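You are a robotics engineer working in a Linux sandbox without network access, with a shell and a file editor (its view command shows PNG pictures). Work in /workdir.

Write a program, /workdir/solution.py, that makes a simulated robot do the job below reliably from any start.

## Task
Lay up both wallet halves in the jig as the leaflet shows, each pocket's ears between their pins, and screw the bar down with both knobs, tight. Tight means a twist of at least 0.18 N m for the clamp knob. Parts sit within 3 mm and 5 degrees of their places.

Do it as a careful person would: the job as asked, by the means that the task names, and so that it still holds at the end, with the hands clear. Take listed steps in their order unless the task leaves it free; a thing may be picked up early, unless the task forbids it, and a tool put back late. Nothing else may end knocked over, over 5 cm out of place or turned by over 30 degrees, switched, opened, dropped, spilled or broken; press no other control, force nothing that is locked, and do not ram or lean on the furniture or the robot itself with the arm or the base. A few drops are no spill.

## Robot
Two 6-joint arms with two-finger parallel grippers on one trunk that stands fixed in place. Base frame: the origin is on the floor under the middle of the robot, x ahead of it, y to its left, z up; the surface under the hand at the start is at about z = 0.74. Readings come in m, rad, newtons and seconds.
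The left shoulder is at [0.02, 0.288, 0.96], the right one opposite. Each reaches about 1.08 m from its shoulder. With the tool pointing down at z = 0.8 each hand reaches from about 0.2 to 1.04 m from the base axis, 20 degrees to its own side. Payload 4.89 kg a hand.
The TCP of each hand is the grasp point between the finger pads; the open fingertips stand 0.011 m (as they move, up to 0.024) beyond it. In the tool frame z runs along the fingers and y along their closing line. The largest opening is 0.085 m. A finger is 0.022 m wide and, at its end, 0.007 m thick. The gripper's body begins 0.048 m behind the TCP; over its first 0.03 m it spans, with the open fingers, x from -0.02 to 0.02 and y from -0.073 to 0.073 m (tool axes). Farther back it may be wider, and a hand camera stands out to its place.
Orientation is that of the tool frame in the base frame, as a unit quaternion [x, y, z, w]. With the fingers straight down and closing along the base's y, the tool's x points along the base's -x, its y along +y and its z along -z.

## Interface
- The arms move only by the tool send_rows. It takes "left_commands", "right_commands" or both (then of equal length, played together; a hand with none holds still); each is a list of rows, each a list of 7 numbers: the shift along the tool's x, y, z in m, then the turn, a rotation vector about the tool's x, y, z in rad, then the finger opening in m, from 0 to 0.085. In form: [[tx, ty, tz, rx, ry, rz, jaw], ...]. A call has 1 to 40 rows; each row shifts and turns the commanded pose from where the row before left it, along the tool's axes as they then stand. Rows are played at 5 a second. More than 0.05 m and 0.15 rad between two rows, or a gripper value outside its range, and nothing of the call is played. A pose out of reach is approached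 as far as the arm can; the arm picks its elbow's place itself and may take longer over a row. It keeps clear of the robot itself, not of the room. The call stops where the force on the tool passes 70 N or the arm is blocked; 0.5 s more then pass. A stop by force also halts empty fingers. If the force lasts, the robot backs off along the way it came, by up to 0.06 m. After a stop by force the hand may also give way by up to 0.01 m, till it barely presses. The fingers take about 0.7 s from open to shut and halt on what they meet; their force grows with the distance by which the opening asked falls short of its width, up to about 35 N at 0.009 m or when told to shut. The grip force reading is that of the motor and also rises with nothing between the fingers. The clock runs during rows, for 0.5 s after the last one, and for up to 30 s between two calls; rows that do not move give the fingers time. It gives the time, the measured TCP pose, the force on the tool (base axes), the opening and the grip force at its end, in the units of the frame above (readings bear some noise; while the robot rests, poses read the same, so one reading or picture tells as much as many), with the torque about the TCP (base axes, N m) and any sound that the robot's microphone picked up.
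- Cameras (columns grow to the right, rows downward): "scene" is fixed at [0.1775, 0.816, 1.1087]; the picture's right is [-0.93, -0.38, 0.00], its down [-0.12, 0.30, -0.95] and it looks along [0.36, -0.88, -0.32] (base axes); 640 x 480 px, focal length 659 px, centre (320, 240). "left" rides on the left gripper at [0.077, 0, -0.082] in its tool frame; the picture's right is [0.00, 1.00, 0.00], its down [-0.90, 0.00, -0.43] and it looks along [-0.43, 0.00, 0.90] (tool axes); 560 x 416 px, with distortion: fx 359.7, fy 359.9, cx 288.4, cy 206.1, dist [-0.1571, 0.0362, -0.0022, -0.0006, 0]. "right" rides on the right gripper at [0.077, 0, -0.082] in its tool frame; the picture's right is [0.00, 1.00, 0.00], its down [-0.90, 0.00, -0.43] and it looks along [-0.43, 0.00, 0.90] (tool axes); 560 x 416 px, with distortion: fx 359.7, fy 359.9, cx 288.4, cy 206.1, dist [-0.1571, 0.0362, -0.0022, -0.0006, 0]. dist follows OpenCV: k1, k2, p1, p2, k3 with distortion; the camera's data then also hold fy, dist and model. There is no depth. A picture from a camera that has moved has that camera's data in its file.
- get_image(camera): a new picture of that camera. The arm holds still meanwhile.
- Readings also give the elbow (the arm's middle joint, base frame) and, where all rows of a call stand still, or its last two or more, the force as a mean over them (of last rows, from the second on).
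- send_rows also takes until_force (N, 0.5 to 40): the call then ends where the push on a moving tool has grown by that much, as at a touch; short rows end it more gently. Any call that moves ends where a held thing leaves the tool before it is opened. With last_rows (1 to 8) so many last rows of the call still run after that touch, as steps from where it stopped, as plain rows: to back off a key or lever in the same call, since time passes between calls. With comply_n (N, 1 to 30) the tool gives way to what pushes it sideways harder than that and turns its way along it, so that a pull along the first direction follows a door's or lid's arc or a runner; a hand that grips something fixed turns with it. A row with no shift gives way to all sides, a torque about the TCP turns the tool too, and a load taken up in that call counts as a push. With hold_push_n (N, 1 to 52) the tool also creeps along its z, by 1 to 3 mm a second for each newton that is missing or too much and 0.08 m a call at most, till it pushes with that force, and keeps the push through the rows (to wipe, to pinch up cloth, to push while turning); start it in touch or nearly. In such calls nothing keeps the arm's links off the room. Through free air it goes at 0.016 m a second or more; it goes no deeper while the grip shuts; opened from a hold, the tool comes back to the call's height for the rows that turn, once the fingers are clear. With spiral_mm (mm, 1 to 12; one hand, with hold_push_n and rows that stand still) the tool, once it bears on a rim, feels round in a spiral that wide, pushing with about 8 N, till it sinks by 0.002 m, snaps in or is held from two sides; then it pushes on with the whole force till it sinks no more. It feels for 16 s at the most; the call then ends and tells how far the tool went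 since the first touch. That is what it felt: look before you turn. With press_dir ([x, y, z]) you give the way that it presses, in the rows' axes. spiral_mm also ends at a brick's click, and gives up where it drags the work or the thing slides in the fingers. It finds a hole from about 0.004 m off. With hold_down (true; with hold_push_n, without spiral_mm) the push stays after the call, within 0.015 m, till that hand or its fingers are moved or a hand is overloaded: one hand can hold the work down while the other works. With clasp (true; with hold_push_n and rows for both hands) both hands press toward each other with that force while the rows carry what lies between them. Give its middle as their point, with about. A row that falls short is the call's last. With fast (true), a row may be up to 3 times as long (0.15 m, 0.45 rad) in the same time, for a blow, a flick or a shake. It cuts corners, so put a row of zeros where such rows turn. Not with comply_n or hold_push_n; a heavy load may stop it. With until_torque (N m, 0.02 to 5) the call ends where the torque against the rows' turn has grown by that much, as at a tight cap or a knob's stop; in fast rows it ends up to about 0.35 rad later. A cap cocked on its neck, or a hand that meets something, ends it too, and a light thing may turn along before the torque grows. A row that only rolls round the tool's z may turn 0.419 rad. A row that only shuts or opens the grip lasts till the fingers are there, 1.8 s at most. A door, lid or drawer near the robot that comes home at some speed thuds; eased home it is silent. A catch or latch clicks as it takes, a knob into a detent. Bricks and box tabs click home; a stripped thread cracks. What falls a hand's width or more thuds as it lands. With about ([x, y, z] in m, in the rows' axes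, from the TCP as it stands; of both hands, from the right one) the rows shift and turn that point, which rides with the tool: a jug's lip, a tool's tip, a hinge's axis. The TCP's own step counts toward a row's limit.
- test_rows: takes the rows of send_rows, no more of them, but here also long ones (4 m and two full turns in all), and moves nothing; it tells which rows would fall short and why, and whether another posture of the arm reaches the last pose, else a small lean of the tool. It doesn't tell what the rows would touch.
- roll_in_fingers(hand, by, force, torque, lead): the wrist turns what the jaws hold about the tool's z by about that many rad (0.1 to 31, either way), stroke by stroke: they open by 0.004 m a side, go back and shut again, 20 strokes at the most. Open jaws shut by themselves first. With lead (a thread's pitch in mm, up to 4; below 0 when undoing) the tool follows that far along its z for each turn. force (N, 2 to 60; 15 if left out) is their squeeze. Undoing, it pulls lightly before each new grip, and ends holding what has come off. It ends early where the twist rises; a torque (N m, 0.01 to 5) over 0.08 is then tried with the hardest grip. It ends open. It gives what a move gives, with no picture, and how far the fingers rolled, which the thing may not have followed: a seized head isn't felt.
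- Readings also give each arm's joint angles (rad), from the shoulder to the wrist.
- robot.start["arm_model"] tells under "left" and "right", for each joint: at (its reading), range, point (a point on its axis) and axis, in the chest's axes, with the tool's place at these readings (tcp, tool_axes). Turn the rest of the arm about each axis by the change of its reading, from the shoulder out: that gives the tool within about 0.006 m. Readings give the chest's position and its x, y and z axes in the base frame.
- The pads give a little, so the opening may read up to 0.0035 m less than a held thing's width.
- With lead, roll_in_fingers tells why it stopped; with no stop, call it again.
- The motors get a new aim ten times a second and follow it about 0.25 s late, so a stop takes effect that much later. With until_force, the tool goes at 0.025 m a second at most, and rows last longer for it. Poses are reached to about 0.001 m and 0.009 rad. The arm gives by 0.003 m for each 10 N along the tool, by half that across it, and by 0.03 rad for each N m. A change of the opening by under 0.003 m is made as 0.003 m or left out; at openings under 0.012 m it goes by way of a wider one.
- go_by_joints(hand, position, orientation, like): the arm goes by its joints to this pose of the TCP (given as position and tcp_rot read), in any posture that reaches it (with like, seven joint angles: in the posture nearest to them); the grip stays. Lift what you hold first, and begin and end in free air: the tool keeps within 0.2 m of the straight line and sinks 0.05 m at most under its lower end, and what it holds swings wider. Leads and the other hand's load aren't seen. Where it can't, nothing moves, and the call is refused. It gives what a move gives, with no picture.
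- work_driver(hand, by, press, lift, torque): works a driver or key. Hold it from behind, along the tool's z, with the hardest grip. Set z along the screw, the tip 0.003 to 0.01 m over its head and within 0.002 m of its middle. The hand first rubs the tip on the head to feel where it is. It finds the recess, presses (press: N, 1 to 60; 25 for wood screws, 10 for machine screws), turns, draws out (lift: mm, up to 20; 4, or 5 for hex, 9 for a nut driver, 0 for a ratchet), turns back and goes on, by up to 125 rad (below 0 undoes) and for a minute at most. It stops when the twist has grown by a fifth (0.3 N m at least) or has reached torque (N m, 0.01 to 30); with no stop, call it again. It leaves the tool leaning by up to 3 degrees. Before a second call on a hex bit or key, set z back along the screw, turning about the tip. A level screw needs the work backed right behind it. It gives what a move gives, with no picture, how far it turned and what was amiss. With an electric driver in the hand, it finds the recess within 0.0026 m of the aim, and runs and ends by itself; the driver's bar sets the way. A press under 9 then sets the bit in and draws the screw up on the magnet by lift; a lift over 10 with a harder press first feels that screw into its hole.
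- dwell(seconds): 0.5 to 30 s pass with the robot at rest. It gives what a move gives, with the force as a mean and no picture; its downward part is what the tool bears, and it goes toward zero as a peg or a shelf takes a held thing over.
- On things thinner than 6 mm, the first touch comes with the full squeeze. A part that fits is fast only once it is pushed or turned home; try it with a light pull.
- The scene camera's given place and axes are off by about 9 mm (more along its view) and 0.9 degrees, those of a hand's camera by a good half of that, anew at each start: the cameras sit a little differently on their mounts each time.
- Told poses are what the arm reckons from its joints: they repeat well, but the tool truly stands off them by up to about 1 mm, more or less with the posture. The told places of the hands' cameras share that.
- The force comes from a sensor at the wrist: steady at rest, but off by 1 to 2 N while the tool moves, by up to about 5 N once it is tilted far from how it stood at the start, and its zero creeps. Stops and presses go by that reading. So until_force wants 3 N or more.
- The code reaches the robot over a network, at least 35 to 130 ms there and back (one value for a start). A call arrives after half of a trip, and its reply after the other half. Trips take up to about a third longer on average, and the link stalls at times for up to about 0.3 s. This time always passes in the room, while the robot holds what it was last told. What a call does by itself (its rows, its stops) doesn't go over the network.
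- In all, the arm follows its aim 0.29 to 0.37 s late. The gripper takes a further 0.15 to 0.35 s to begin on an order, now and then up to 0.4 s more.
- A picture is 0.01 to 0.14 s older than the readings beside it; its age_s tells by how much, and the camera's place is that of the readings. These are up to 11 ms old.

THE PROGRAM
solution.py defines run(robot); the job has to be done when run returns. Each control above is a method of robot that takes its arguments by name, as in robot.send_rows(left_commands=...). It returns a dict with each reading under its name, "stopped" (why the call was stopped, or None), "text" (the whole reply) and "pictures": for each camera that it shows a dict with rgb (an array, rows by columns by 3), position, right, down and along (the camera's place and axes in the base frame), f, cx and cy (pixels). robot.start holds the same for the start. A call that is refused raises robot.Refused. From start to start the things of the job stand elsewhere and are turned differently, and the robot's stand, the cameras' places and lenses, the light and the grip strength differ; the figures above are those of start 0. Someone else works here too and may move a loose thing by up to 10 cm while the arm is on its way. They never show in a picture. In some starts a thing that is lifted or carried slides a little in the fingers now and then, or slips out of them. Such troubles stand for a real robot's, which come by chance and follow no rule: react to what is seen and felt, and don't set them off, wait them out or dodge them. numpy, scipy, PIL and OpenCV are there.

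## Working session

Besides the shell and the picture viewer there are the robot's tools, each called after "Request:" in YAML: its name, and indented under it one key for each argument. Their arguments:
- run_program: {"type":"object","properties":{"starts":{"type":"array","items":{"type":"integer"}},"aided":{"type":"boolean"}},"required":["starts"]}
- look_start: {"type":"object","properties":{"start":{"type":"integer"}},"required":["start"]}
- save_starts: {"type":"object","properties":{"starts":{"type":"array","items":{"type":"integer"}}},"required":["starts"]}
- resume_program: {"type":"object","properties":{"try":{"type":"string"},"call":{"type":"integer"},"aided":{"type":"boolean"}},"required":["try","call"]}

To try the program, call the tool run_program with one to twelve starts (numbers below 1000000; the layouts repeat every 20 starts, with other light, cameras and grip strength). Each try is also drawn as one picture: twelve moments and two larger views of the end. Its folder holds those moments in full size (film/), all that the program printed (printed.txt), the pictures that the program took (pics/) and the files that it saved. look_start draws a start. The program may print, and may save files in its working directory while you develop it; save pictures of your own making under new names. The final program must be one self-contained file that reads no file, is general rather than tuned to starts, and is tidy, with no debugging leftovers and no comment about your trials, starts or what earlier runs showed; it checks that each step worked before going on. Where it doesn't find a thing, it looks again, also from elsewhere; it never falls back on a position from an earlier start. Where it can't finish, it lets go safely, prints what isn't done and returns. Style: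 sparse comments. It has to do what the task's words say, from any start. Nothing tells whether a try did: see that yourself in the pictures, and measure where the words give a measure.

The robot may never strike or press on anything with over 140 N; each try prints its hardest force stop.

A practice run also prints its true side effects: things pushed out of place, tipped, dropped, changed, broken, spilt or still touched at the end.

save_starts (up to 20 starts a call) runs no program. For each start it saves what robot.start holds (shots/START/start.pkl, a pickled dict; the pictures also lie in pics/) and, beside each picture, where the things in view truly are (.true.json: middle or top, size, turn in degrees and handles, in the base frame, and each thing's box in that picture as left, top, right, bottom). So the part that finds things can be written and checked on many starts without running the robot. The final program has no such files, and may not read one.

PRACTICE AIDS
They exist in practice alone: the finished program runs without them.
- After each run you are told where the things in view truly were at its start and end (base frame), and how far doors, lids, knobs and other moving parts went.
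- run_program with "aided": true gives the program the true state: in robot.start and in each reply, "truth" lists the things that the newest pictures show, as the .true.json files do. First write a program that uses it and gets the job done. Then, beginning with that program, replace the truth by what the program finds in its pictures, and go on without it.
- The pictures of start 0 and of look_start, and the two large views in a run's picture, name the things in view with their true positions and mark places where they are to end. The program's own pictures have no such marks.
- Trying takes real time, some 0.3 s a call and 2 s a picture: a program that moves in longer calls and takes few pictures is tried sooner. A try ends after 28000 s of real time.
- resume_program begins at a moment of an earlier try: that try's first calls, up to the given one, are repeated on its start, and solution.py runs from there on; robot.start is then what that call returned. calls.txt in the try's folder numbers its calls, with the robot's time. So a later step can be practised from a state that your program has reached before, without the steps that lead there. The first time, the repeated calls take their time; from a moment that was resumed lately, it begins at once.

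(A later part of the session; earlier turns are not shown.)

Request:
run_program:
  starts: [1]
  aided: true

```text
start 1: the program ran to its end; ended at 32 s after 36 calls; force stops 0; side effects: none; picture: runs/003_start1/film.png
truly, at the start (base frame, m): wallet jig middle [0.525, 0.02, 0.77], turned -90.0 degrees; black lining middle [0.511, 0.459, 0.759], turned -85.0 degrees; tan skived pocket middle [0.386, 0.346, 0.759], turned -85.0 degrees; natural skived pocket middle [0.394, 0.245, 0.759], turned -85.0 degrees; tan skived pocket middle [0.377, 0.448, 0.759], turned -85.0 degrees; red tooled pocket middle [0.499, 0.356, 0.759], turned -85.0 degrees; black lining middle [0.51, -0.383, 0.759], turned -89.0 degrees; tan skived pocket middle [0.376, -0.386, 0.759], turned -89.0 degrees; natural skived pocket middle [0.371, -0.182, 0.759], turned -89.0 degrees; tan skived pocket middle [0.373, -0.284, 0.759], turned -89.0 degrees; red tooled pocket middle [0.487, -0.281, 0.759], turned -89.0 degrees; clamp bar middle [0.613, -0.279, 0.757], turned -89.0 degrees; clamp knob middle [0.508, 0.254, 0.757], turned -85.0 degrees; clamp knob middle [0.485, -0.179, 0.757], turned -89.0 degrees; parts board middle [0.475, -0.282, 0.749], turned -89.0 degrees; wallet leaflet middle [0.78, 0.021, 0.873], turned -93.0 degrees
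truly, at the end (base frame, m): wallet jig middle [0.525, 0.02, 0.77], turned -90.0 degrees; black lining middle [0.511, 0.459, 0.759], turned -85.0 degrees; tan skived pocket middle [0.386, 0.346, 0.759], turned -85.0 degrees; natural skived pocket middle [0.394, 0.245, 0.759], turned -85.0 degrees; tan skived pocket middle [0.377, 0.448, 0.759], turned -85.0 degrees; red tooled pocket middle [0.499, 0.356, 0.759], turned -85.0 degrees; black lining middle [0.51, -0.383, 0.759], turned -89.0 degrees; tan skived pocket middle [0.376, -0.386, 0.759], turned -89.0 degrees; natural skived pocket middle [0.371, -0.182, 0.759], turned -89.0 degrees; tan skived pocket middle [0.373, -0.284, 0.759], turned -89.0 degrees; red tooled pocket middle [0.487, -0.281, 0.759], turned -89.0 degrees; clamp bar middle [0.613, -0.279, 0.757], turned -89.0 degrees; clamp knob middle [0.508, 0.254, 0.757], turned -85.0 degrees; clamp knob middle [0.485, -0.179, 0.757], turned -89.0 degrees; parts board middle [0.487, 0.355, 0.749], turned -85.0 degrees; parts board middle [0.475, -0.282, 0.749], turned -89.0 degrees
['Refused', 'start']
right to [ 0.45 -0.4   1.05] err [-0.5  0.4  0.1] [-0.004 -0.004  0.004] None []
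t: 1.7
left_position: [0.5343, 0.17, 1.0691]
left_tcp_rot: [-0.001, 1.0, -0.001, -0.001]
left_force: [-0.8, -0.9, -0.8]
left_ft_torque: [0.11, -0.12, -0.01]
left_finger_gap: 0.0852
left_gripper_force: 0.0
left_joint angles: [0.232, 0.08, 0.0, 1.676, 1.754, 1.569, 0.234]
left_elbow: [0.092, 0.405, 1.3839]
right_position: [0.4495, -0.3996, 1.0501]
right_tcp_rot: [0.002, 1.0, 0.002, 0.002]
right_force: [0.2, -0.3, 0.3]
right_ft_torque: [0.03, 0.05, 0.02]
right_finger_gap: 0.0852
right_gripper_force: 0.0
right_joint angles: [-0.302, -0.283, 0.0, 2.049, 1.768, 1.566, -0.298]
right_elbow: [-0.051, -0.3779, 1.3679]
right joints allow a turn about the tool's z of: [3.316, -2.618]
chest position: [0.0001, 0.0, 0.9599]
chest axes: [[1.0, -0.0001, 0.0001], [0.0001, 1.0, 0.0], [-0.0001, 0.0, 1.0]]
left to [0.66 0.12 0.97] err [-0.6 -0.2  0. ] [-0.0005  0.0047 -0.0019] None []
left to [0.62 0.12 0.9 ] err [ 0.5  0.9 -0.1] [ 0.0054 -0.0074  0.0048] None []
left to [0.66 0.02 0.97] err [ 1.4 -0.7 -0.6] [-0.0053  0.0071  0.0034] None []
left to [0.62 0.02 0.9 ] err [ 0.1 -0.1 -0.6] [-0.     -0.0055 -0.0082] None []
left to [ 0.66 -0.08  0.97] err [ 0.  -0.8 -0.1] [-0.0053 -0.003   0.0034] None []
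left to [ 0.62 -0.08  0.9 ] err [-0.5  0.5  0.4] [ 0.0058  0.0028 -0.0015] None []
taken dict_keys(['stopped', 'text', 'taken', 'truth', 'pictures'])
left to [0.52 0.02 0.95] err [0.3 0.1 0.3] [ 0.002 -0.006  0.004] None []
left to [0.53 0.02 0.9 ] err [-1.1  0.2  0.2] [-0.0037  0.0073 -0.0026] None []
left to [0.52 0.06 0.84] err [ 0.4  0.  -0.1] [0.    0.002 0.   ] None []
left to [0.5  0.02 0.83] err [-0.2 -0.3 -0.2] [0.     0.0008 0.    ] None []
left to [0.52 0.06 0.92] err [-0.4  0.5 -0.2] [ 0.006 -0.006 -0.006] None []
left to [0.45 0.35 0.92] err [ 1.2 -0.1  1.5] [-0.004  0.002  0.002] None []
left to [0.39 0.3  0.83] err [-0.2  0.5  0.8] [-0.002 -0.002  0.002] None []
left to [0.39 0.3  0.82] err [-0.2 -0.1  4.5] [0.0007 0.328  0.0019] None []
left to [0.5  0.3  0.83] err [-0.1  0.1  1. ] [-0.002 -0.002  0.   ] None []
left to [0.5  0.3  0.95] err [ 0.3  0.3 -0.6] [ 0.    -0.002  0.   ] None []
right to [ 0.6  -0.28  0.9 ] err [-0.3 -0.4 -0.7] [0.    0.004 0.002] None []
right to [ 0.6  -0.2   0.83] err [-0.1  0.1  0.3] [ 0.002 -0.004 -0.006] None []
right to [ 0.6  -0.28  0.95] err [-0.6 -0.1 -0.2] [-0.004 -0.002  0.004] None []
```

```bash
cd /workdir; ls runs/003_start1 runs/003_start1/pics; cat runs/003_start1/calls.txt | head -40
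```

```text
runs/003_start1:
calls.txt
film
film.png
pic00.pkl
pic01.pkl
pic02.pkl
pic03.pkl
pic04.pkl
pic05.pkl
pic06.pkl
pic07.pkl
pic08.pkl
pic09.pkl
pic10.pkl
pic11.pkl
pic12.pkl
pic13.pkl
pic14.pkl
pic15.pkl
pics
printed.txt
solution.py

runs/003_start1/pics:
000_left.json
000_left.png
000_right.json
000_right.png
000_scene.json
000_scene.png
003_left.json
003_left.png
005_left.json
005_left.png
008_left.json
008_left.png
010_left.json
010_left.png
012_left.json
012_left.png
014_left.json
014_left.png
017_left.json
017_left.png
019_left.json
019_left.png
021_left.json
021_left.png
023_left.json
023_left.png
027_left.json
027_left.png
029_left.json
029_left.png
032_left.json
032_left.png
034_left.json
034_left.png
038_right.json
038_right.png
040_right.json
040_right.png
1 1.7 s send_rows
2 3.4 s send_rows
3 3.5 s get_image
4 4.8 s send_rows
5 4.8 s get_image
6 6.3 s send_rows
7 6.4 s get_image
8 7.7 s send_rows
9 7.8 s get_image
10 9.3 s send_rows
11 9.3 s get_image
12 10.6 s send_rows
13 10.7 s get_image
14 12.2 s send_rows
15 12.2 s get_image
16 13.6 s send_rows
17 13.6 s get_image
18 15.1 s send_rows
19 15.2 s get_image
20 16.7 s send_rows
21 16.7 s get_image
22 18.4 s send_rows
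23 20.9 s send_rows
24 20.9 s get_image
25 22.4 s send_rows
26 22.5 s get_image
27 24.0 s send_rows
28 24.1 s get_image
29 25.4 s send_rows
30 25.4 s get_image
31 26.9 s send_rows
32 29.0 s send_rows
33 29.1 s get_image
34 30.4 s send_rows
35 30.4 s get_image
36 32.0 s send_rows
```

```bash
cd /workdir; cat > dev/mont.py <<'E'
import cv2,sys,numpy as np
# mont.py out scale cols [rot] files...
out,sc,cols=sys.argv[1],float(sys.argv[2]),int(sys.argv[3]); fs=sys.argv[4:]
rot=fs[0]=='rot'
if rot: fs=fs[1:]
ims=[]
for f in fs:
    im=cv2.imread(f)
    if rot: im=im[::-1,::-1].copy()
    im=cv2.resize(im,None,fx=sc,fy=sc,interpolation=cv2.INTER_CUBIC if sc>1 else cv2.INTER_AREA)
    cv2.putText(im,f.split('/')[-1][:-4],(3,14),0,.5,(0,255,255),1)
    ims.append(im)
H=max(i.shape[0] for i in ims);W=max(i.shape[1] for i in ims)
ims=[cv2.copyMakeBorder(i,0,H-i.shape[0],0,W-i.shape[1],0) for i in ims]
while len(ims)%cols: ims.append(np.zeros_like(ims[0]))
cv2.imwrite(out,np.vstack([np.hstack(ims[i:i+cols]) for i in range(0,len(ims),cols)]))
E
P=runs/003_start1/pics; python3 dev/mont.py dev/m.png 1.6 2 rot $P/003_left.png $P/008_left.png $P/012_left.png $P/010_left.png;  python3 dev/mont.py dev/m2.png 1.6 2 rot $P/017_left.png $P/019_left.png $P/021_left.png $P/023_left.png
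```

```text
(no output)
```

View /workdir/dev/m.png

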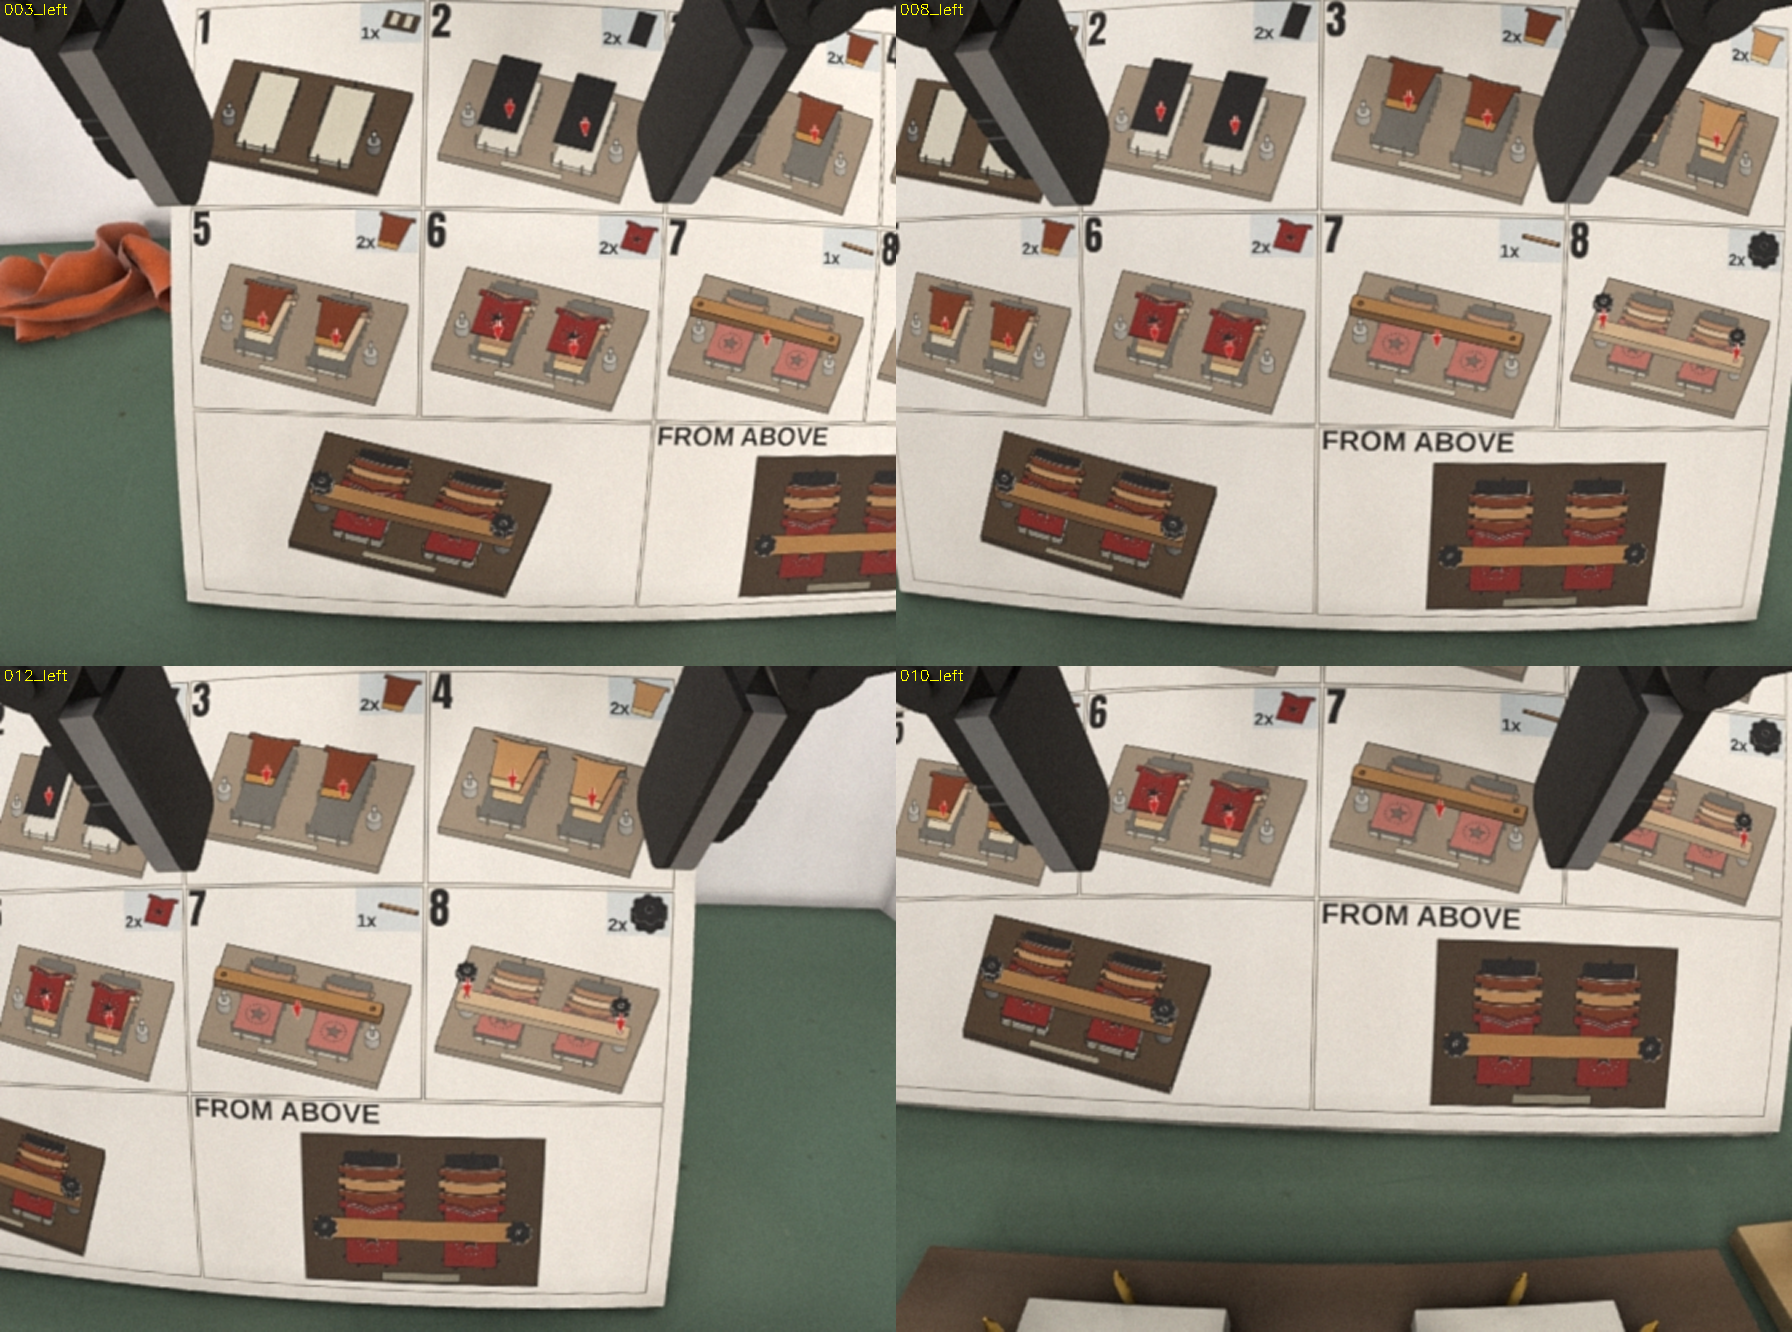

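View /workdir/dev/m2.png

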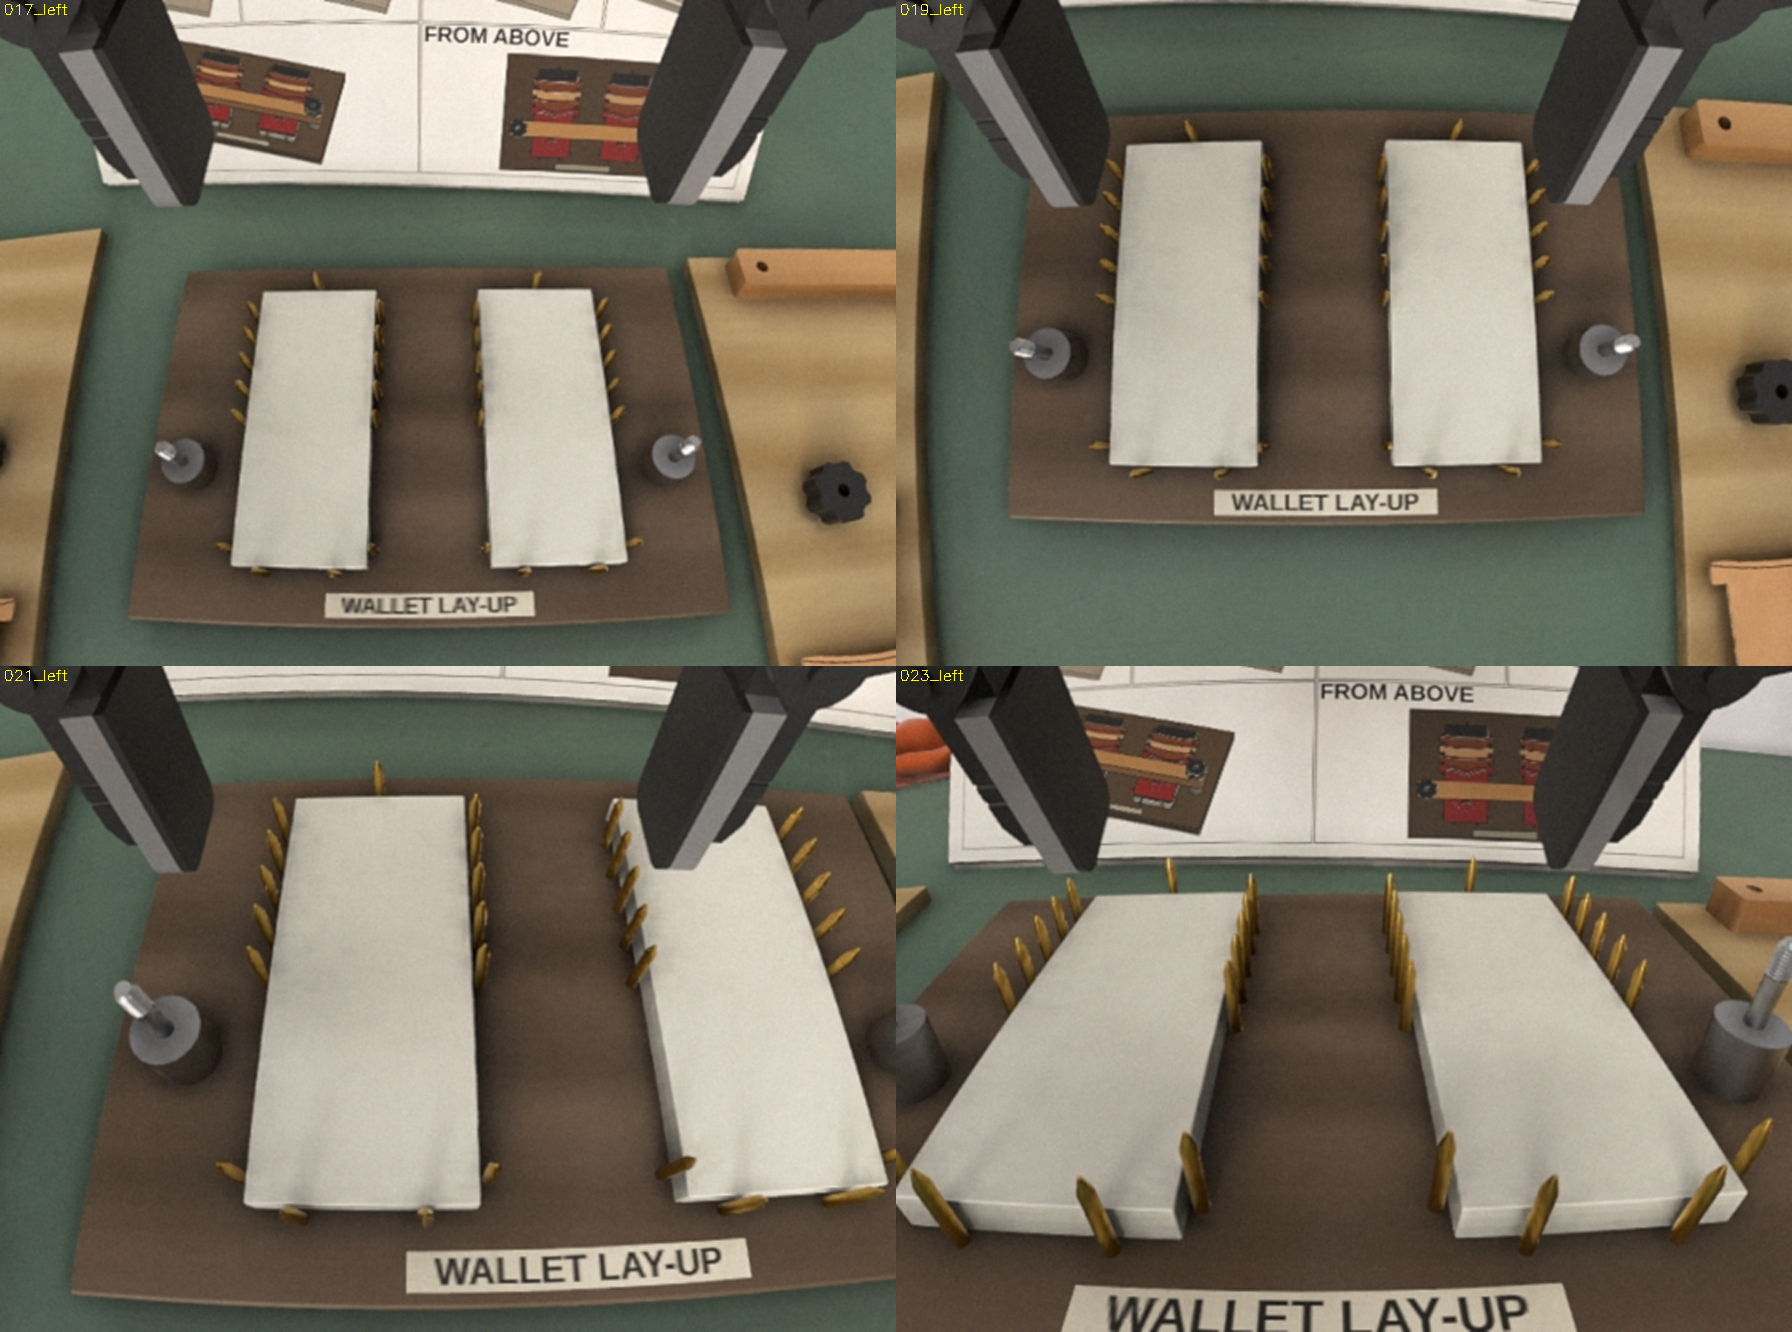

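```bash
cd /workdir; P=runs/003_start1/pics; python3 dev/mont.py dev/m.png 1.6 2 rot $P/027_left.png $P/029_left.png $P/032_left.png $P/034_left.png $P/038_right.png $P/040_right.png; python3 -c "
import pickle
o=pickle.load(open('runs/003_start1/pic06.pkl','rb'))
print(o['text']); print(o['taken']); print(o['truth'])"
```

```text
taken

[{'name': 'wallet jig', 'centre': [0.525, 0.02, 0.77], 'size': [0.27, 0.18, 0.06], 'yaw': -90.0, 'tilt': 0, 'foot_top_z': [0.74, 0.8]}, {'name': 'black lining', 'centre': [0.511, 0.459, 0.759], 'size': [0.06, 0.136, 0.002], 'yaw': -85.0, 'tilt': 0, 'foot_top_z': [0.758, 0.76]}, {'name': 'tan skived pocket', 'centre': [0.386, 0.346, 0.759], 'size': [0.075, 0.086, 0.002], 'yaw': -85.0, 'tilt': 0, 'foot_top_z': [0.758, 0.76]}, {'name': 'natural skived pocket', 'centre': [0.394, 0.245, 0.759], 'size': [0.075, 0.086, 0.002], 'yaw': -85.0, 'tilt': 0, 'foot_top_z': [0.758, 0.76]}, {'name': 'tan skived pocket', 'centre': [0.377, 0.448, 0.759], 'size': [0.075, 0.086, 0.002], 'yaw': -85.0, 'tilt': 0, 'foot_top_z': [0.758, 0.76]}, {'name': 'red tooled pocket', 'centre': [0.499, 0.356, 0.759], 'size': [0.075, 0.078, 0.002], 'yaw': -85.0, 'tilt': 0, 'foot_top_z': [0.758, 0.76]}, {'name': 'black lining', 'centre': [0.51, -0.383, 0.759], 'size': [0.06, 0.136, 0.002], 'yaw': -89.0, 'tilt': 0, 'foot_top_z': [0.758, 0.76]}, {'name': 'tan skived pocket', 'centre': [0.376, -0.386, 0.759], 'size': [0.075, 0.086, 0.002], 'yaw': -89.0, 'tilt': 0, 'foot_top_z': [0.758, 0.76]}, {'name': 'natural skived pocket', 'centre': [0.371, -0.182, 0.759], 'size': [0.075, 0.086, 0.002], 'yaw': -89.0, 'tilt': 0, 'foot_top_z': [0.758, 0.76]}, {'name': 'tan skived pocket', 'centre': [0.373, -0.284, 0.759], 'size': [0.075, 0.086, 0.002], 'yaw': -89.0, 'tilt': 0, 'foot_top_z':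 [0.758, 0.76]}, {'name': 'red tooled pocket', 'centre': [0.487, -0.281, 0.759], 'size': [0.075, 0.078, 0.002], 'yaw': -89.0, 'tilt': 0, 'foot_top_z': [0.758, 0.76]}, {'name': 'clamp bar', 'centre': [0.613, -0.279, 0.757], 'size': [0.246, 0.024, 0.016], 'yaw': -89.0, 'tilt': 0, 'foot_top_z': [0.749, 0.765]}, {'name': 'clamp knob', 'centre': [0.508, 0.254, 0.757], 'size': [0.029, 0.029, 0.016], 'yaw': -85.0, 'tilt': 0, 'foot_top_z': [0.749, 0.765]}, {'name': 'clamp knob', 'centre': [0.485, -0.179, 0.757], 'size': [0.029, 0.029, 0.016], 'yaw': -89.0, 'tilt': 0, 'foot_top_z': [0.749, 0.765]}, {'name': 'wallet leaflet', 'centre': [0.78, 0.021, 0.873], 'size': [0.42, 0.193, 0.265], 'yaw': -93.0, 'tilt': 0, 'foot_top_z': [0.74, 1.005]}, {'name': 'parts board', 'centre': [0.475, -0.282, 0.749], 'size': [0.29, 0.31, 0.018], 'yaw': -89.0, 'tilt': 0, 'foot_top_z': [0.74, 0.758]}]
```

View /workdir/dev/m.png

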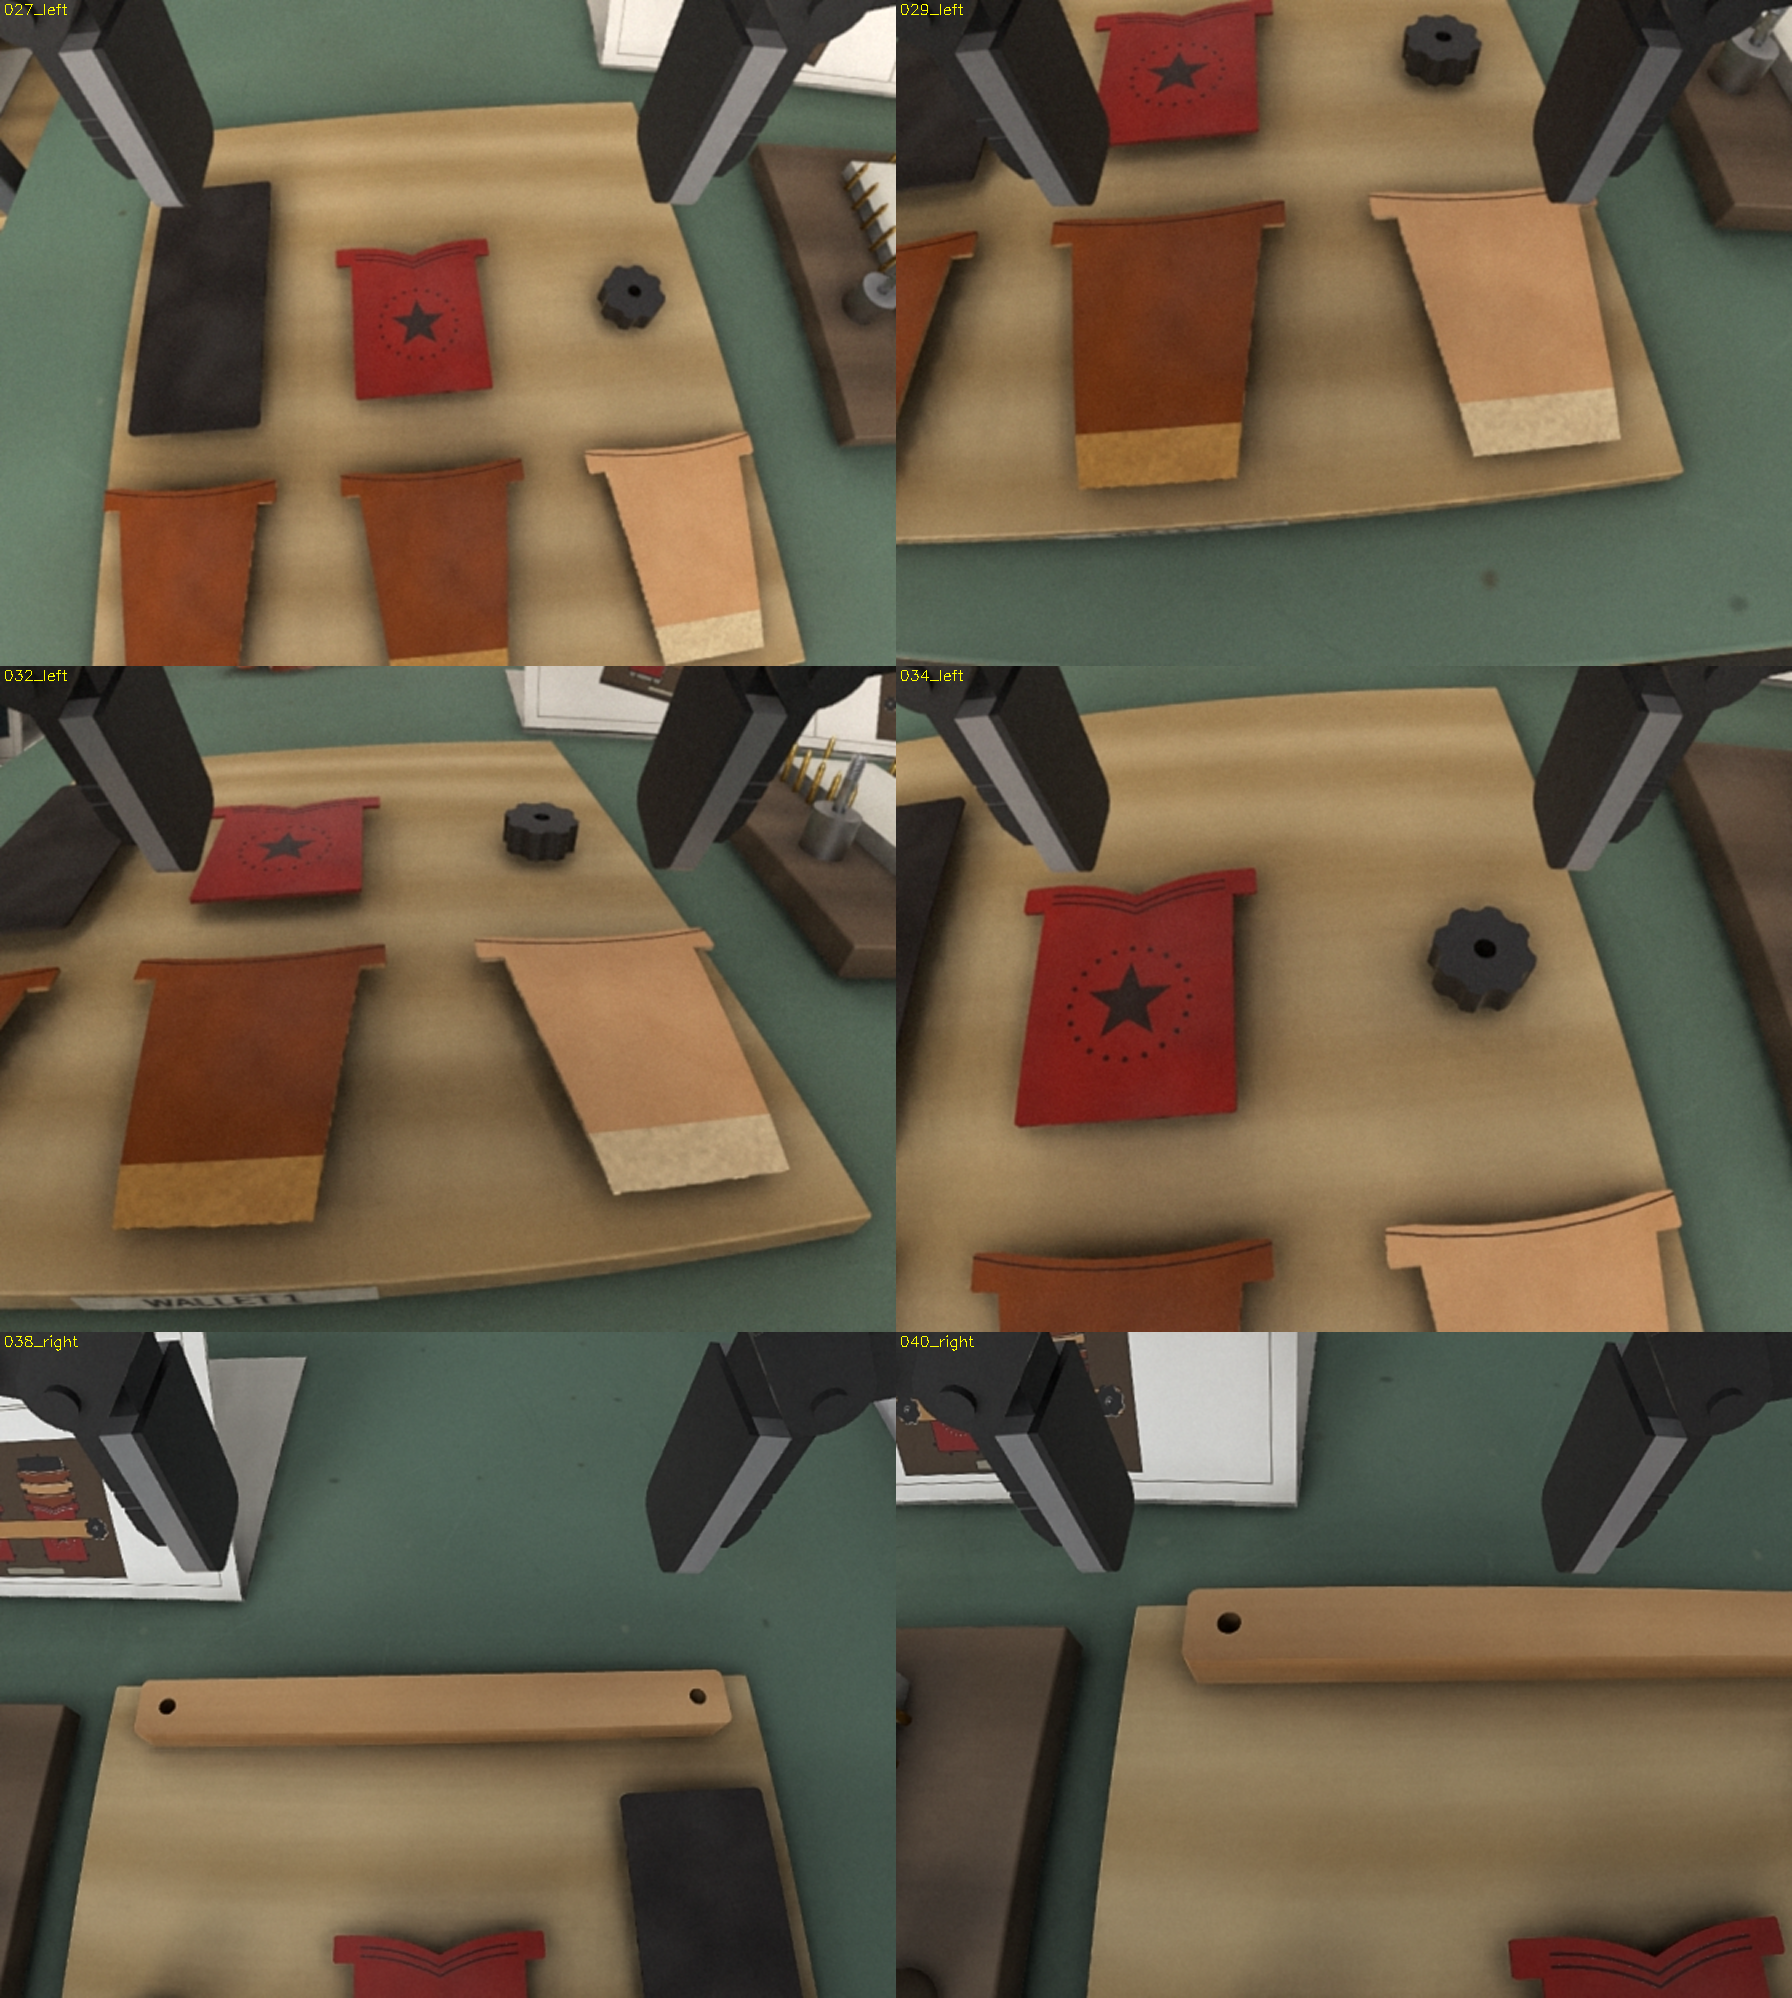

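View /workdir/runs/003_start1/film.png

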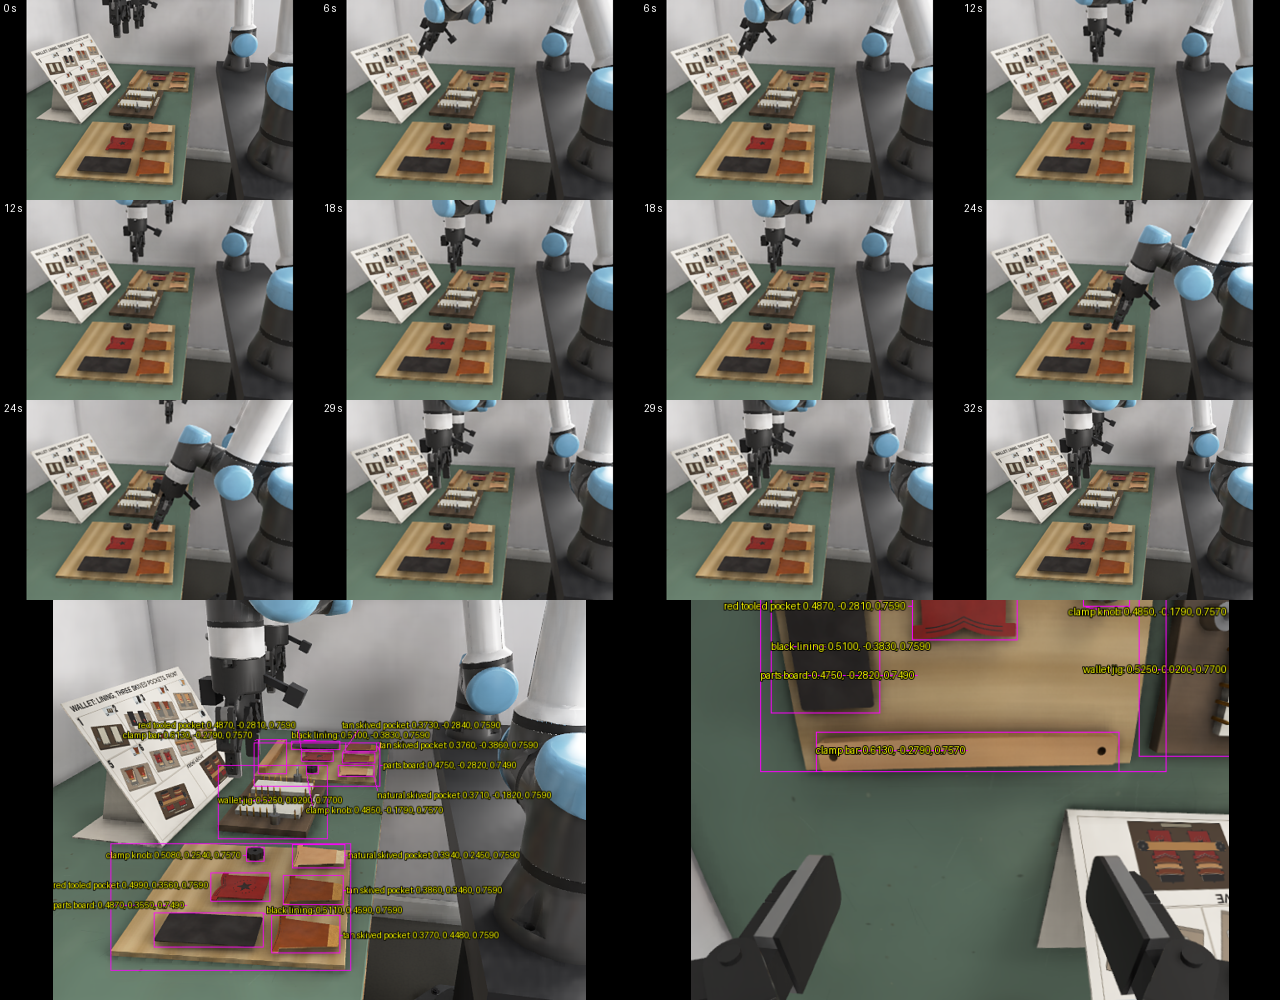

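```bash
cd /workdir; cat > dev/geo.py <<'E'
import numpy as np, cv2, json, pickle
from scipy.spatial.transform import Rotation as Rot
from scipy.optimize import least_squares
from scipy.ndimage import map_coordinates
def load(run,name):
    d=json.load(open(f'{run}/pics/{name}.json')); d['rgb']=cv2.imread(f'{run}/pics/{name}.png')[:,:,::-1].copy(); return d
class Cam:
    def __init__(s,d,fix=np.zeros(6)):
        s.d=d; s.rgb=d['rgb']
        R=np.array([d['right'],d['down'],d['along']],float).T
        u,_,vt=np.linalg.svd(R); s.R0=u@vt; s.p0=np.array(d['position'],float)
        s.k=np.array(d.get('dist',np.zeros(5)),float); s.f=np.array([d['f'],d.get('fy',d['f'])]); s.c=np.array([d['cx'],d['cy']])
        s.set(fix)
    def set(s,fix):
        s.p=s.p0+s.R0@fix[:3]; s.R=s.R0@Rot.from_rotvec(fix[3:6]).as_matrix(); return s
    def proj(s,P):
        q=(np.asarray(P,float)-s.p)@s.R; x=q[...,0]/q[...,2]; y=q[...,1]/q[...,2]; r=x*x+y*y
        k1,k2,p1,p2,k3=s.k; g=1+r*(k1+r*(k2+r*k3))
        return np.stack([x*g+2*p1*x*y+p2*(r+2*x*x),y*g+p1*(r+2*y*y)+2*p2*x*y],-1)*s.f+s.c
    def ray(s,uv):
        K=np.array([[s.f[0],0,s.c[0]],[0,s.f[1],s.c[1]],[0,0,1]])
        n=cv2.undistortPointsIter(np.asarray(uv,float).reshape(-1,1,2),K,s.k,None,None,(3,30,1e-9)).reshape(-1,2)
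        return np.c_[n,np.ones(len(n))]@s.R.T
    def hit(s,uv,z):
        r=s.ray(uv); return s.p+r*((z-s.p[2])/r[:,2])[:,None]
    def ortho(s,x,y,th,z,hu,hv,res):
        # picture: up = +u, left = +v
        u=np.arange(hu,-hu,-res); v=np.arange(hv,-hv,-res); U,V=np.meshgrid(u,v,indexing='ij')
        P=np.stack([x+U*np.cos(th)-V*np.sin(th),y+U*np.sin(th)+V*np.cos(th),np.full_like(U,z)],-1)
        m=s.proj(P).astype(np.float32)
        return cv2.remap(s.rgb,m[...,0],m[...,1],cv2.INTER_CUBIC)
def grid(im,hu,hv,res,step=.01):
    im=im.copy(); ov=im.copy()
    for u in np.arange(-1,1,step):
        r=int(round((hu-u)/res))
        if 0<=r<im.shape[0]: cv2.line(ov,(0,r),(im.shape[1],r),(0,255,255),1); cv2.putText(im,f'{u*1000:.0f}',(0,r-2),0,.4,(0,255,255))
        c=int(round((hv-u)/res))
        if 0<=c<im.shape[1]: cv2.line(ov,(c,0),(c,im.shape[0]),(0,255,255),1); cv2.putText(im,f'{u*1000:.0f}',(c+1,12),0,.4,(0,255,255))
    return cv2.addWeighted(im,.8,ov,.2,0)
def save(f,im): cv2.imwrite(f,np.ascontiguousarray(im[:,:,::-1]))
E
cat > solution.py <<'E'
import numpy as np, pickle
from scipy.spatial.transform import Rotation as Rot

def down(yaw=0.0, pitch=0.0):
    return Rot.from_euler('z', yaw) * Rot.from_euler('y', -pitch) * Rot.from_quat([0, 1, 0, 0])

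class Bot:
    def __init__(s, robot):
        s.r = robot; s.last = dict(robot.start); s.jaw = {'left': .085, 'right': .085}; s.n = 0
    def pose(s, h):
        return np.array(s.last[h + '_position']), Rot.from_quat(s.last[h + '_tcp_rot'])
    def move(s, h, p, R, jaw=None, step=0.04, still=0, **kw):
        p0, R0 = s.pose(h)
        if jaw is not None: s.jaw[h] = jaw
        p = np.array(p, float); rv = (R0.inv() * R).as_rotvec()
        n = int(max(1, np.ceil(np.linalg.norm(p - p0) / step), np.ceil(np.linalg.norm(rv) / .14)))
        rows = []; Rc = R0
        for i in range(n):
            rows.append(list(map(float, [*Rc.inv().apply((p - p0) / n), *(rv / n), s.jaw[h]])))
            Rc = Rc * Rot.from_rotvec(rv / n)
        rows += [[0,0,0,0,0,0,s.jaw[h]]]*still
        out = s.r.send_rows(**{h + '_commands': rows}, **kw)
        s.last.update(out)
        p1, R1 = s.pose(h)
        print(h, 'to', p.round(4), 'err', ((p1 - p) * 1000).round(1), (R.inv() * R1).as_rotvec().round(4), out['stopped'], out[h+'_force'], out[h+'_finger_gap'], out[h+'_gripper_force'])
        return out
    def pic(s, c):
        o = s.r.get_image(camera=c)
        o['last'] = {k: v for k, v in s.last.items() if k != 'pictures'}
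        pickle.dump(o, open(f'pic{s.n:02d}.pkl', 'wb')); s.n += 1
        return o

def run(robot):
    b = Bot(robot)
    J = np.array([.625, .02, .77])
    b.move('right', [.5, -.4, 1.05], down())
    b.move('left', [.5, .4, 1.05], down())
    def view(h, T, yaw, pitch, d):
        R = down(yaw, pitch)
        ax = R.apply([-.43, 0, .9]); cam = T - d * ax
        b.move(h, cam - R.apply([.077, 0, -.082]), R, still=2); b.pic(h)
    for h, sg in (('left', 1), ('right', -1)):
        b.move(h, [.6, .02, 1.0], down())
        for yaw, pitch, d in ((0, 0, .26), (0, -.3, .23), (0, .35, .24), (-.8, 0, .26), (-1.57, -.2, .28), (-1.57, .3, .26), (0, 0, .3), (.8, 0, .26), (1.57, -.2, .28), (1.57, .3, .26), (0, 0, .3)):
            view(h, J, yaw, pitch, d)
        view(h, J + [-.025, sg * .11, .015], 0, .4, .17)
        view(h, J + [.03, sg * .05, 0], 0, -.1, .18)
        b.move(h, [.6, sg * .3, .95], down())
        B = np.array([.577, .33, .76]) if h == 'left' else np.array([.59, -.287, .76])
        view(h, B, 0, -.2, .33)
        view(h, B + [-.1, 0, 0], 0, -.3, .17)
        view(h, B + [0.012, 0, 0], 0, -.3, .17)
        view(h, B + [0.035, sg*.1, 0], 0, -.3, .2)
        view(h, B + [0.005, -sg*.1, 0], 0, -.3, .16)
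        if h == 'right':
            view(h, B + [0.138, 0, 0], 0, -.3, .24)
        b.move(h, [.5, sg * .4, 1.0], down())
E
```

```text
(no output)
```

Request:
run_program:
  starts: [12]
  aided: true

```text
start 12: the program ran to its end; ended at 105 s after 82 calls; force stops 0; side effects: none; picture: runs/004_start12/film.png
truly, at the start (base frame, m): wallet jig middle [0.625, 0.02, 0.77], turned -90.0 degrees; black lining middle [0.614, 0.43, 0.759], turned -93.0 degrees; tan skived pocket middle [0.475, 0.335, 0.759], turned -93.0 degrees; natural skived pocket middle [0.47, 0.233, 0.759], turned -93.0 degrees; tan skived pocket middle [0.481, 0.436, 0.759], turned -93.0 degrees; red tooled pocket middle [0.589, 0.329, 0.759], turned -93.0 degrees; black lining middle [0.621, -0.39, 0.759], turned -91.0 degrees; tan skived pocket middle [0.487, -0.388, 0.759], turned -91.0 degrees; natural skived pocket middle [0.489, -0.184, 0.759], turned -91.0 degrees; tan skived pocket middle [0.488, -0.286, 0.759], turned -91.0 degrees; red tooled pocket middle [0.602, -0.288, 0.759], turned -91.0 degrees; clamp bar middle [0.728, -0.289, 0.757], turned -91.0 degrees; clamp knob middle [0.584, 0.227, 0.757], turned -93.0 degrees; clamp knob middle [0.603, -0.186, 0.757], turned -91.0 degrees; parts board middle [0.577, 0.33, 0.749], turned -93.0 degrees; parts board middle [0.59, -0.287, 0.749], turned -91.0 degrees
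truly, at the end (base frame, m): wallet jig middle [0.625, 0.02, 0.77], turned -90.0 degrees; black lining middle [0.614, 0.43, 0.759], turned -93.0 degrees; tan skived pocket middle [0.475, 0.335, 0.759], turned -93.0 degrees; natural skived pocket middle [0.47, 0.233, 0.759], turned -93.0 degrees; tan skived pocket middle [0.481, 0.436, 0.759], turned -93.0 degrees; red tooled pocket middle [0.589, 0.329, 0.759], turned -93.0 degrees; black lining middle [0.621, -0.39, 0.759], turned -91.0 degrees; tan skived pocket middle [0.487, -0.388, 0.759], turned -91.0 degrees; natural skived pocket middle [0.489, -0.184, 0.759], turned -91.0 degrees; tan skived pocket middle [0.488, -0.286, 0.759], turned -91.0 degrees; red tooled pocket middle [0.602, -0.288, 0.759], turned -91.0 degrees; clamp bar middle [0.728, -0.289, 0.757], turned -91.0 degrees; clamp knob middle [0.584, 0.227, 0.757], turned -93.0 degrees; clamp knob middle [0.603, -0.186, 0.757], turned -91.0 degrees; parts board middle [0.577, 0.33, 0.749], turned -93.0 degrees; parts board middle [0.59, -0.287, 0.749], turned -91.0 degrees
2  0.    -0.002] None [-1.1, 0.4, -0.3] 0.0852 0.1
right to [0.6  0.02 1.  ] err [ 1.8 -0.3 -0.7] [ 0.     0.    -0.002] None [0.2, -0.4, 0.0] 0.0852 0.1
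right to [0.5902 0.02   0.922 ] err [-0.1  0.3  0.6] [0.    0.    0.006] None [0.4, -0.5, 0.2] 0.0852 0.0
right to [0.641  0.02   0.8959] err [ 0.2 -0.3 -0.3] [-0.0017  0.001  -0.0023] None [-1.2, -0.1, 0.1] 0.0852 0.0
right to [0.5544 0.02   0.8869] err [-0.4  0.3  0. ] [ 0.0016 -0.0017 -0.0023] None [0.9, -0.9, -0.3] 0.0852 0.0
right to [0.6008 0.045  0.922 ] err [ 0.3 -0.3 -0.3] [0.     0.     0.0056] None [0.8, -0.3, 0.1] 0.0852 0.1
right to [0.625  0.0288 0.9452] err [-0.1  0.2 -0.5] [-0.0006 -0.0002 -0.0092] None [-0.3, -0.1, -0.3] 0.0852 0.0
right to [0.6249 0.0982 0.9049] err [0.3 0.4 0.3] [0.0063 0.0018 0.0027] None [0.4, -0.5, 0.1] 0.0852 0.1
right to [0.573 0.02  0.958] err [-0.1 -0.1 -0. ] [0.004 0.    0.004] None [0.1, -0.1, -0.5] 0.0852 0.2
right to [ 0.6008 -0.005   0.922 ] err [ 0.  -0.  -0.1] [ 0.0016 -0.0037 -0.0037] None [-0.2, 0.0, -0.3] 0.0852 0.0
right to [0.625  0.0112 0.9452] err [ 0.3 -0.3 -0. ] [-0.0031 -0.0045  0.0032] None [-0.4, -1.0, -0.5] 0.0852 0.0
right to [ 0.6249 -0.0582  0.9049] err [ 0.8 -0.1 -0. ] [ 0.0007 -0.0024 -0.0038] None [-0.1, -0.1, -0.3] 0.0852 0.1
right to [0.573 0.02  0.958] err [-0.7  0.6 -0. ] [ 0.006  0.004 -0.002] None [0.3, -0.6, 0.2] 0.0852 0.0
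right to [ 0.5759 -0.09    0.8519] err [0.4 0.3 0.2] [ 0.002  -0.0046 -0.0004] None [0.7, -0.6, -0.8] 0.0852 0.2
right to [ 0.6626 -0.03    0.8496] err [ 0.4 -0.8  0.2] [-0.0021  0.002   0.0019] None [-0.5, -0.6, 0.0] 0.0852 0.1
right to [ 0.6  -0.3   0.95] err [ 0.   0.2 -1.1] [-0.004 -0.004  0.   ] None [0.3, -0.3, -0.1] 0.0852 0.1
right to [ 0.5691 -0.287   0.9836] err [-0.1  0.2  0.2] [-0.0018  0.0043 -0.0022] None [0.2, -0.6, 0.1] 0.0852 0.2
right to [ 0.5147 -0.287   0.8267] err [-0.4 -0.6  0.2] [0.0059 0.001  0.0009] None [-0.6, 0.0, 0.6] 0.0852 0.0
right to [ 0.6267 -0.287   0.8267] err [ 0.4 -0.4  0. ] [-0.0037  0.001  -0.0026] None [-0.7, -0.2, -0.2] 0.0852 0.1
right to [ 0.6454 -0.387   0.8563] err [-1.  -0.1 -0.2] [ 0.0008 -0.0029  0.0082] None [-0.6, 0.7, -0.3] 0.0852 0.0
right to [ 0.6212 -0.187   0.8168] err [-0.7 -0.1  0.6] [-0.0017  0.001  -0.0023] None [-0.7, -1.0, 0.5] 0.0852 0.0
right to [ 0.7426 -0.287   0.8958] err [-0.2  0.1 -0.2] [-0.0017  0.001  -0.0023] None [-1.1, -0.2, -0.2] 0.0852 0.1
right to [ 0.5 -0.4  1. ] err [0.1 0.6 0. ] [ 0.006 -0.008  0.   ] None [0.3, 0.0, 0.0] 0.0852 0.0
```

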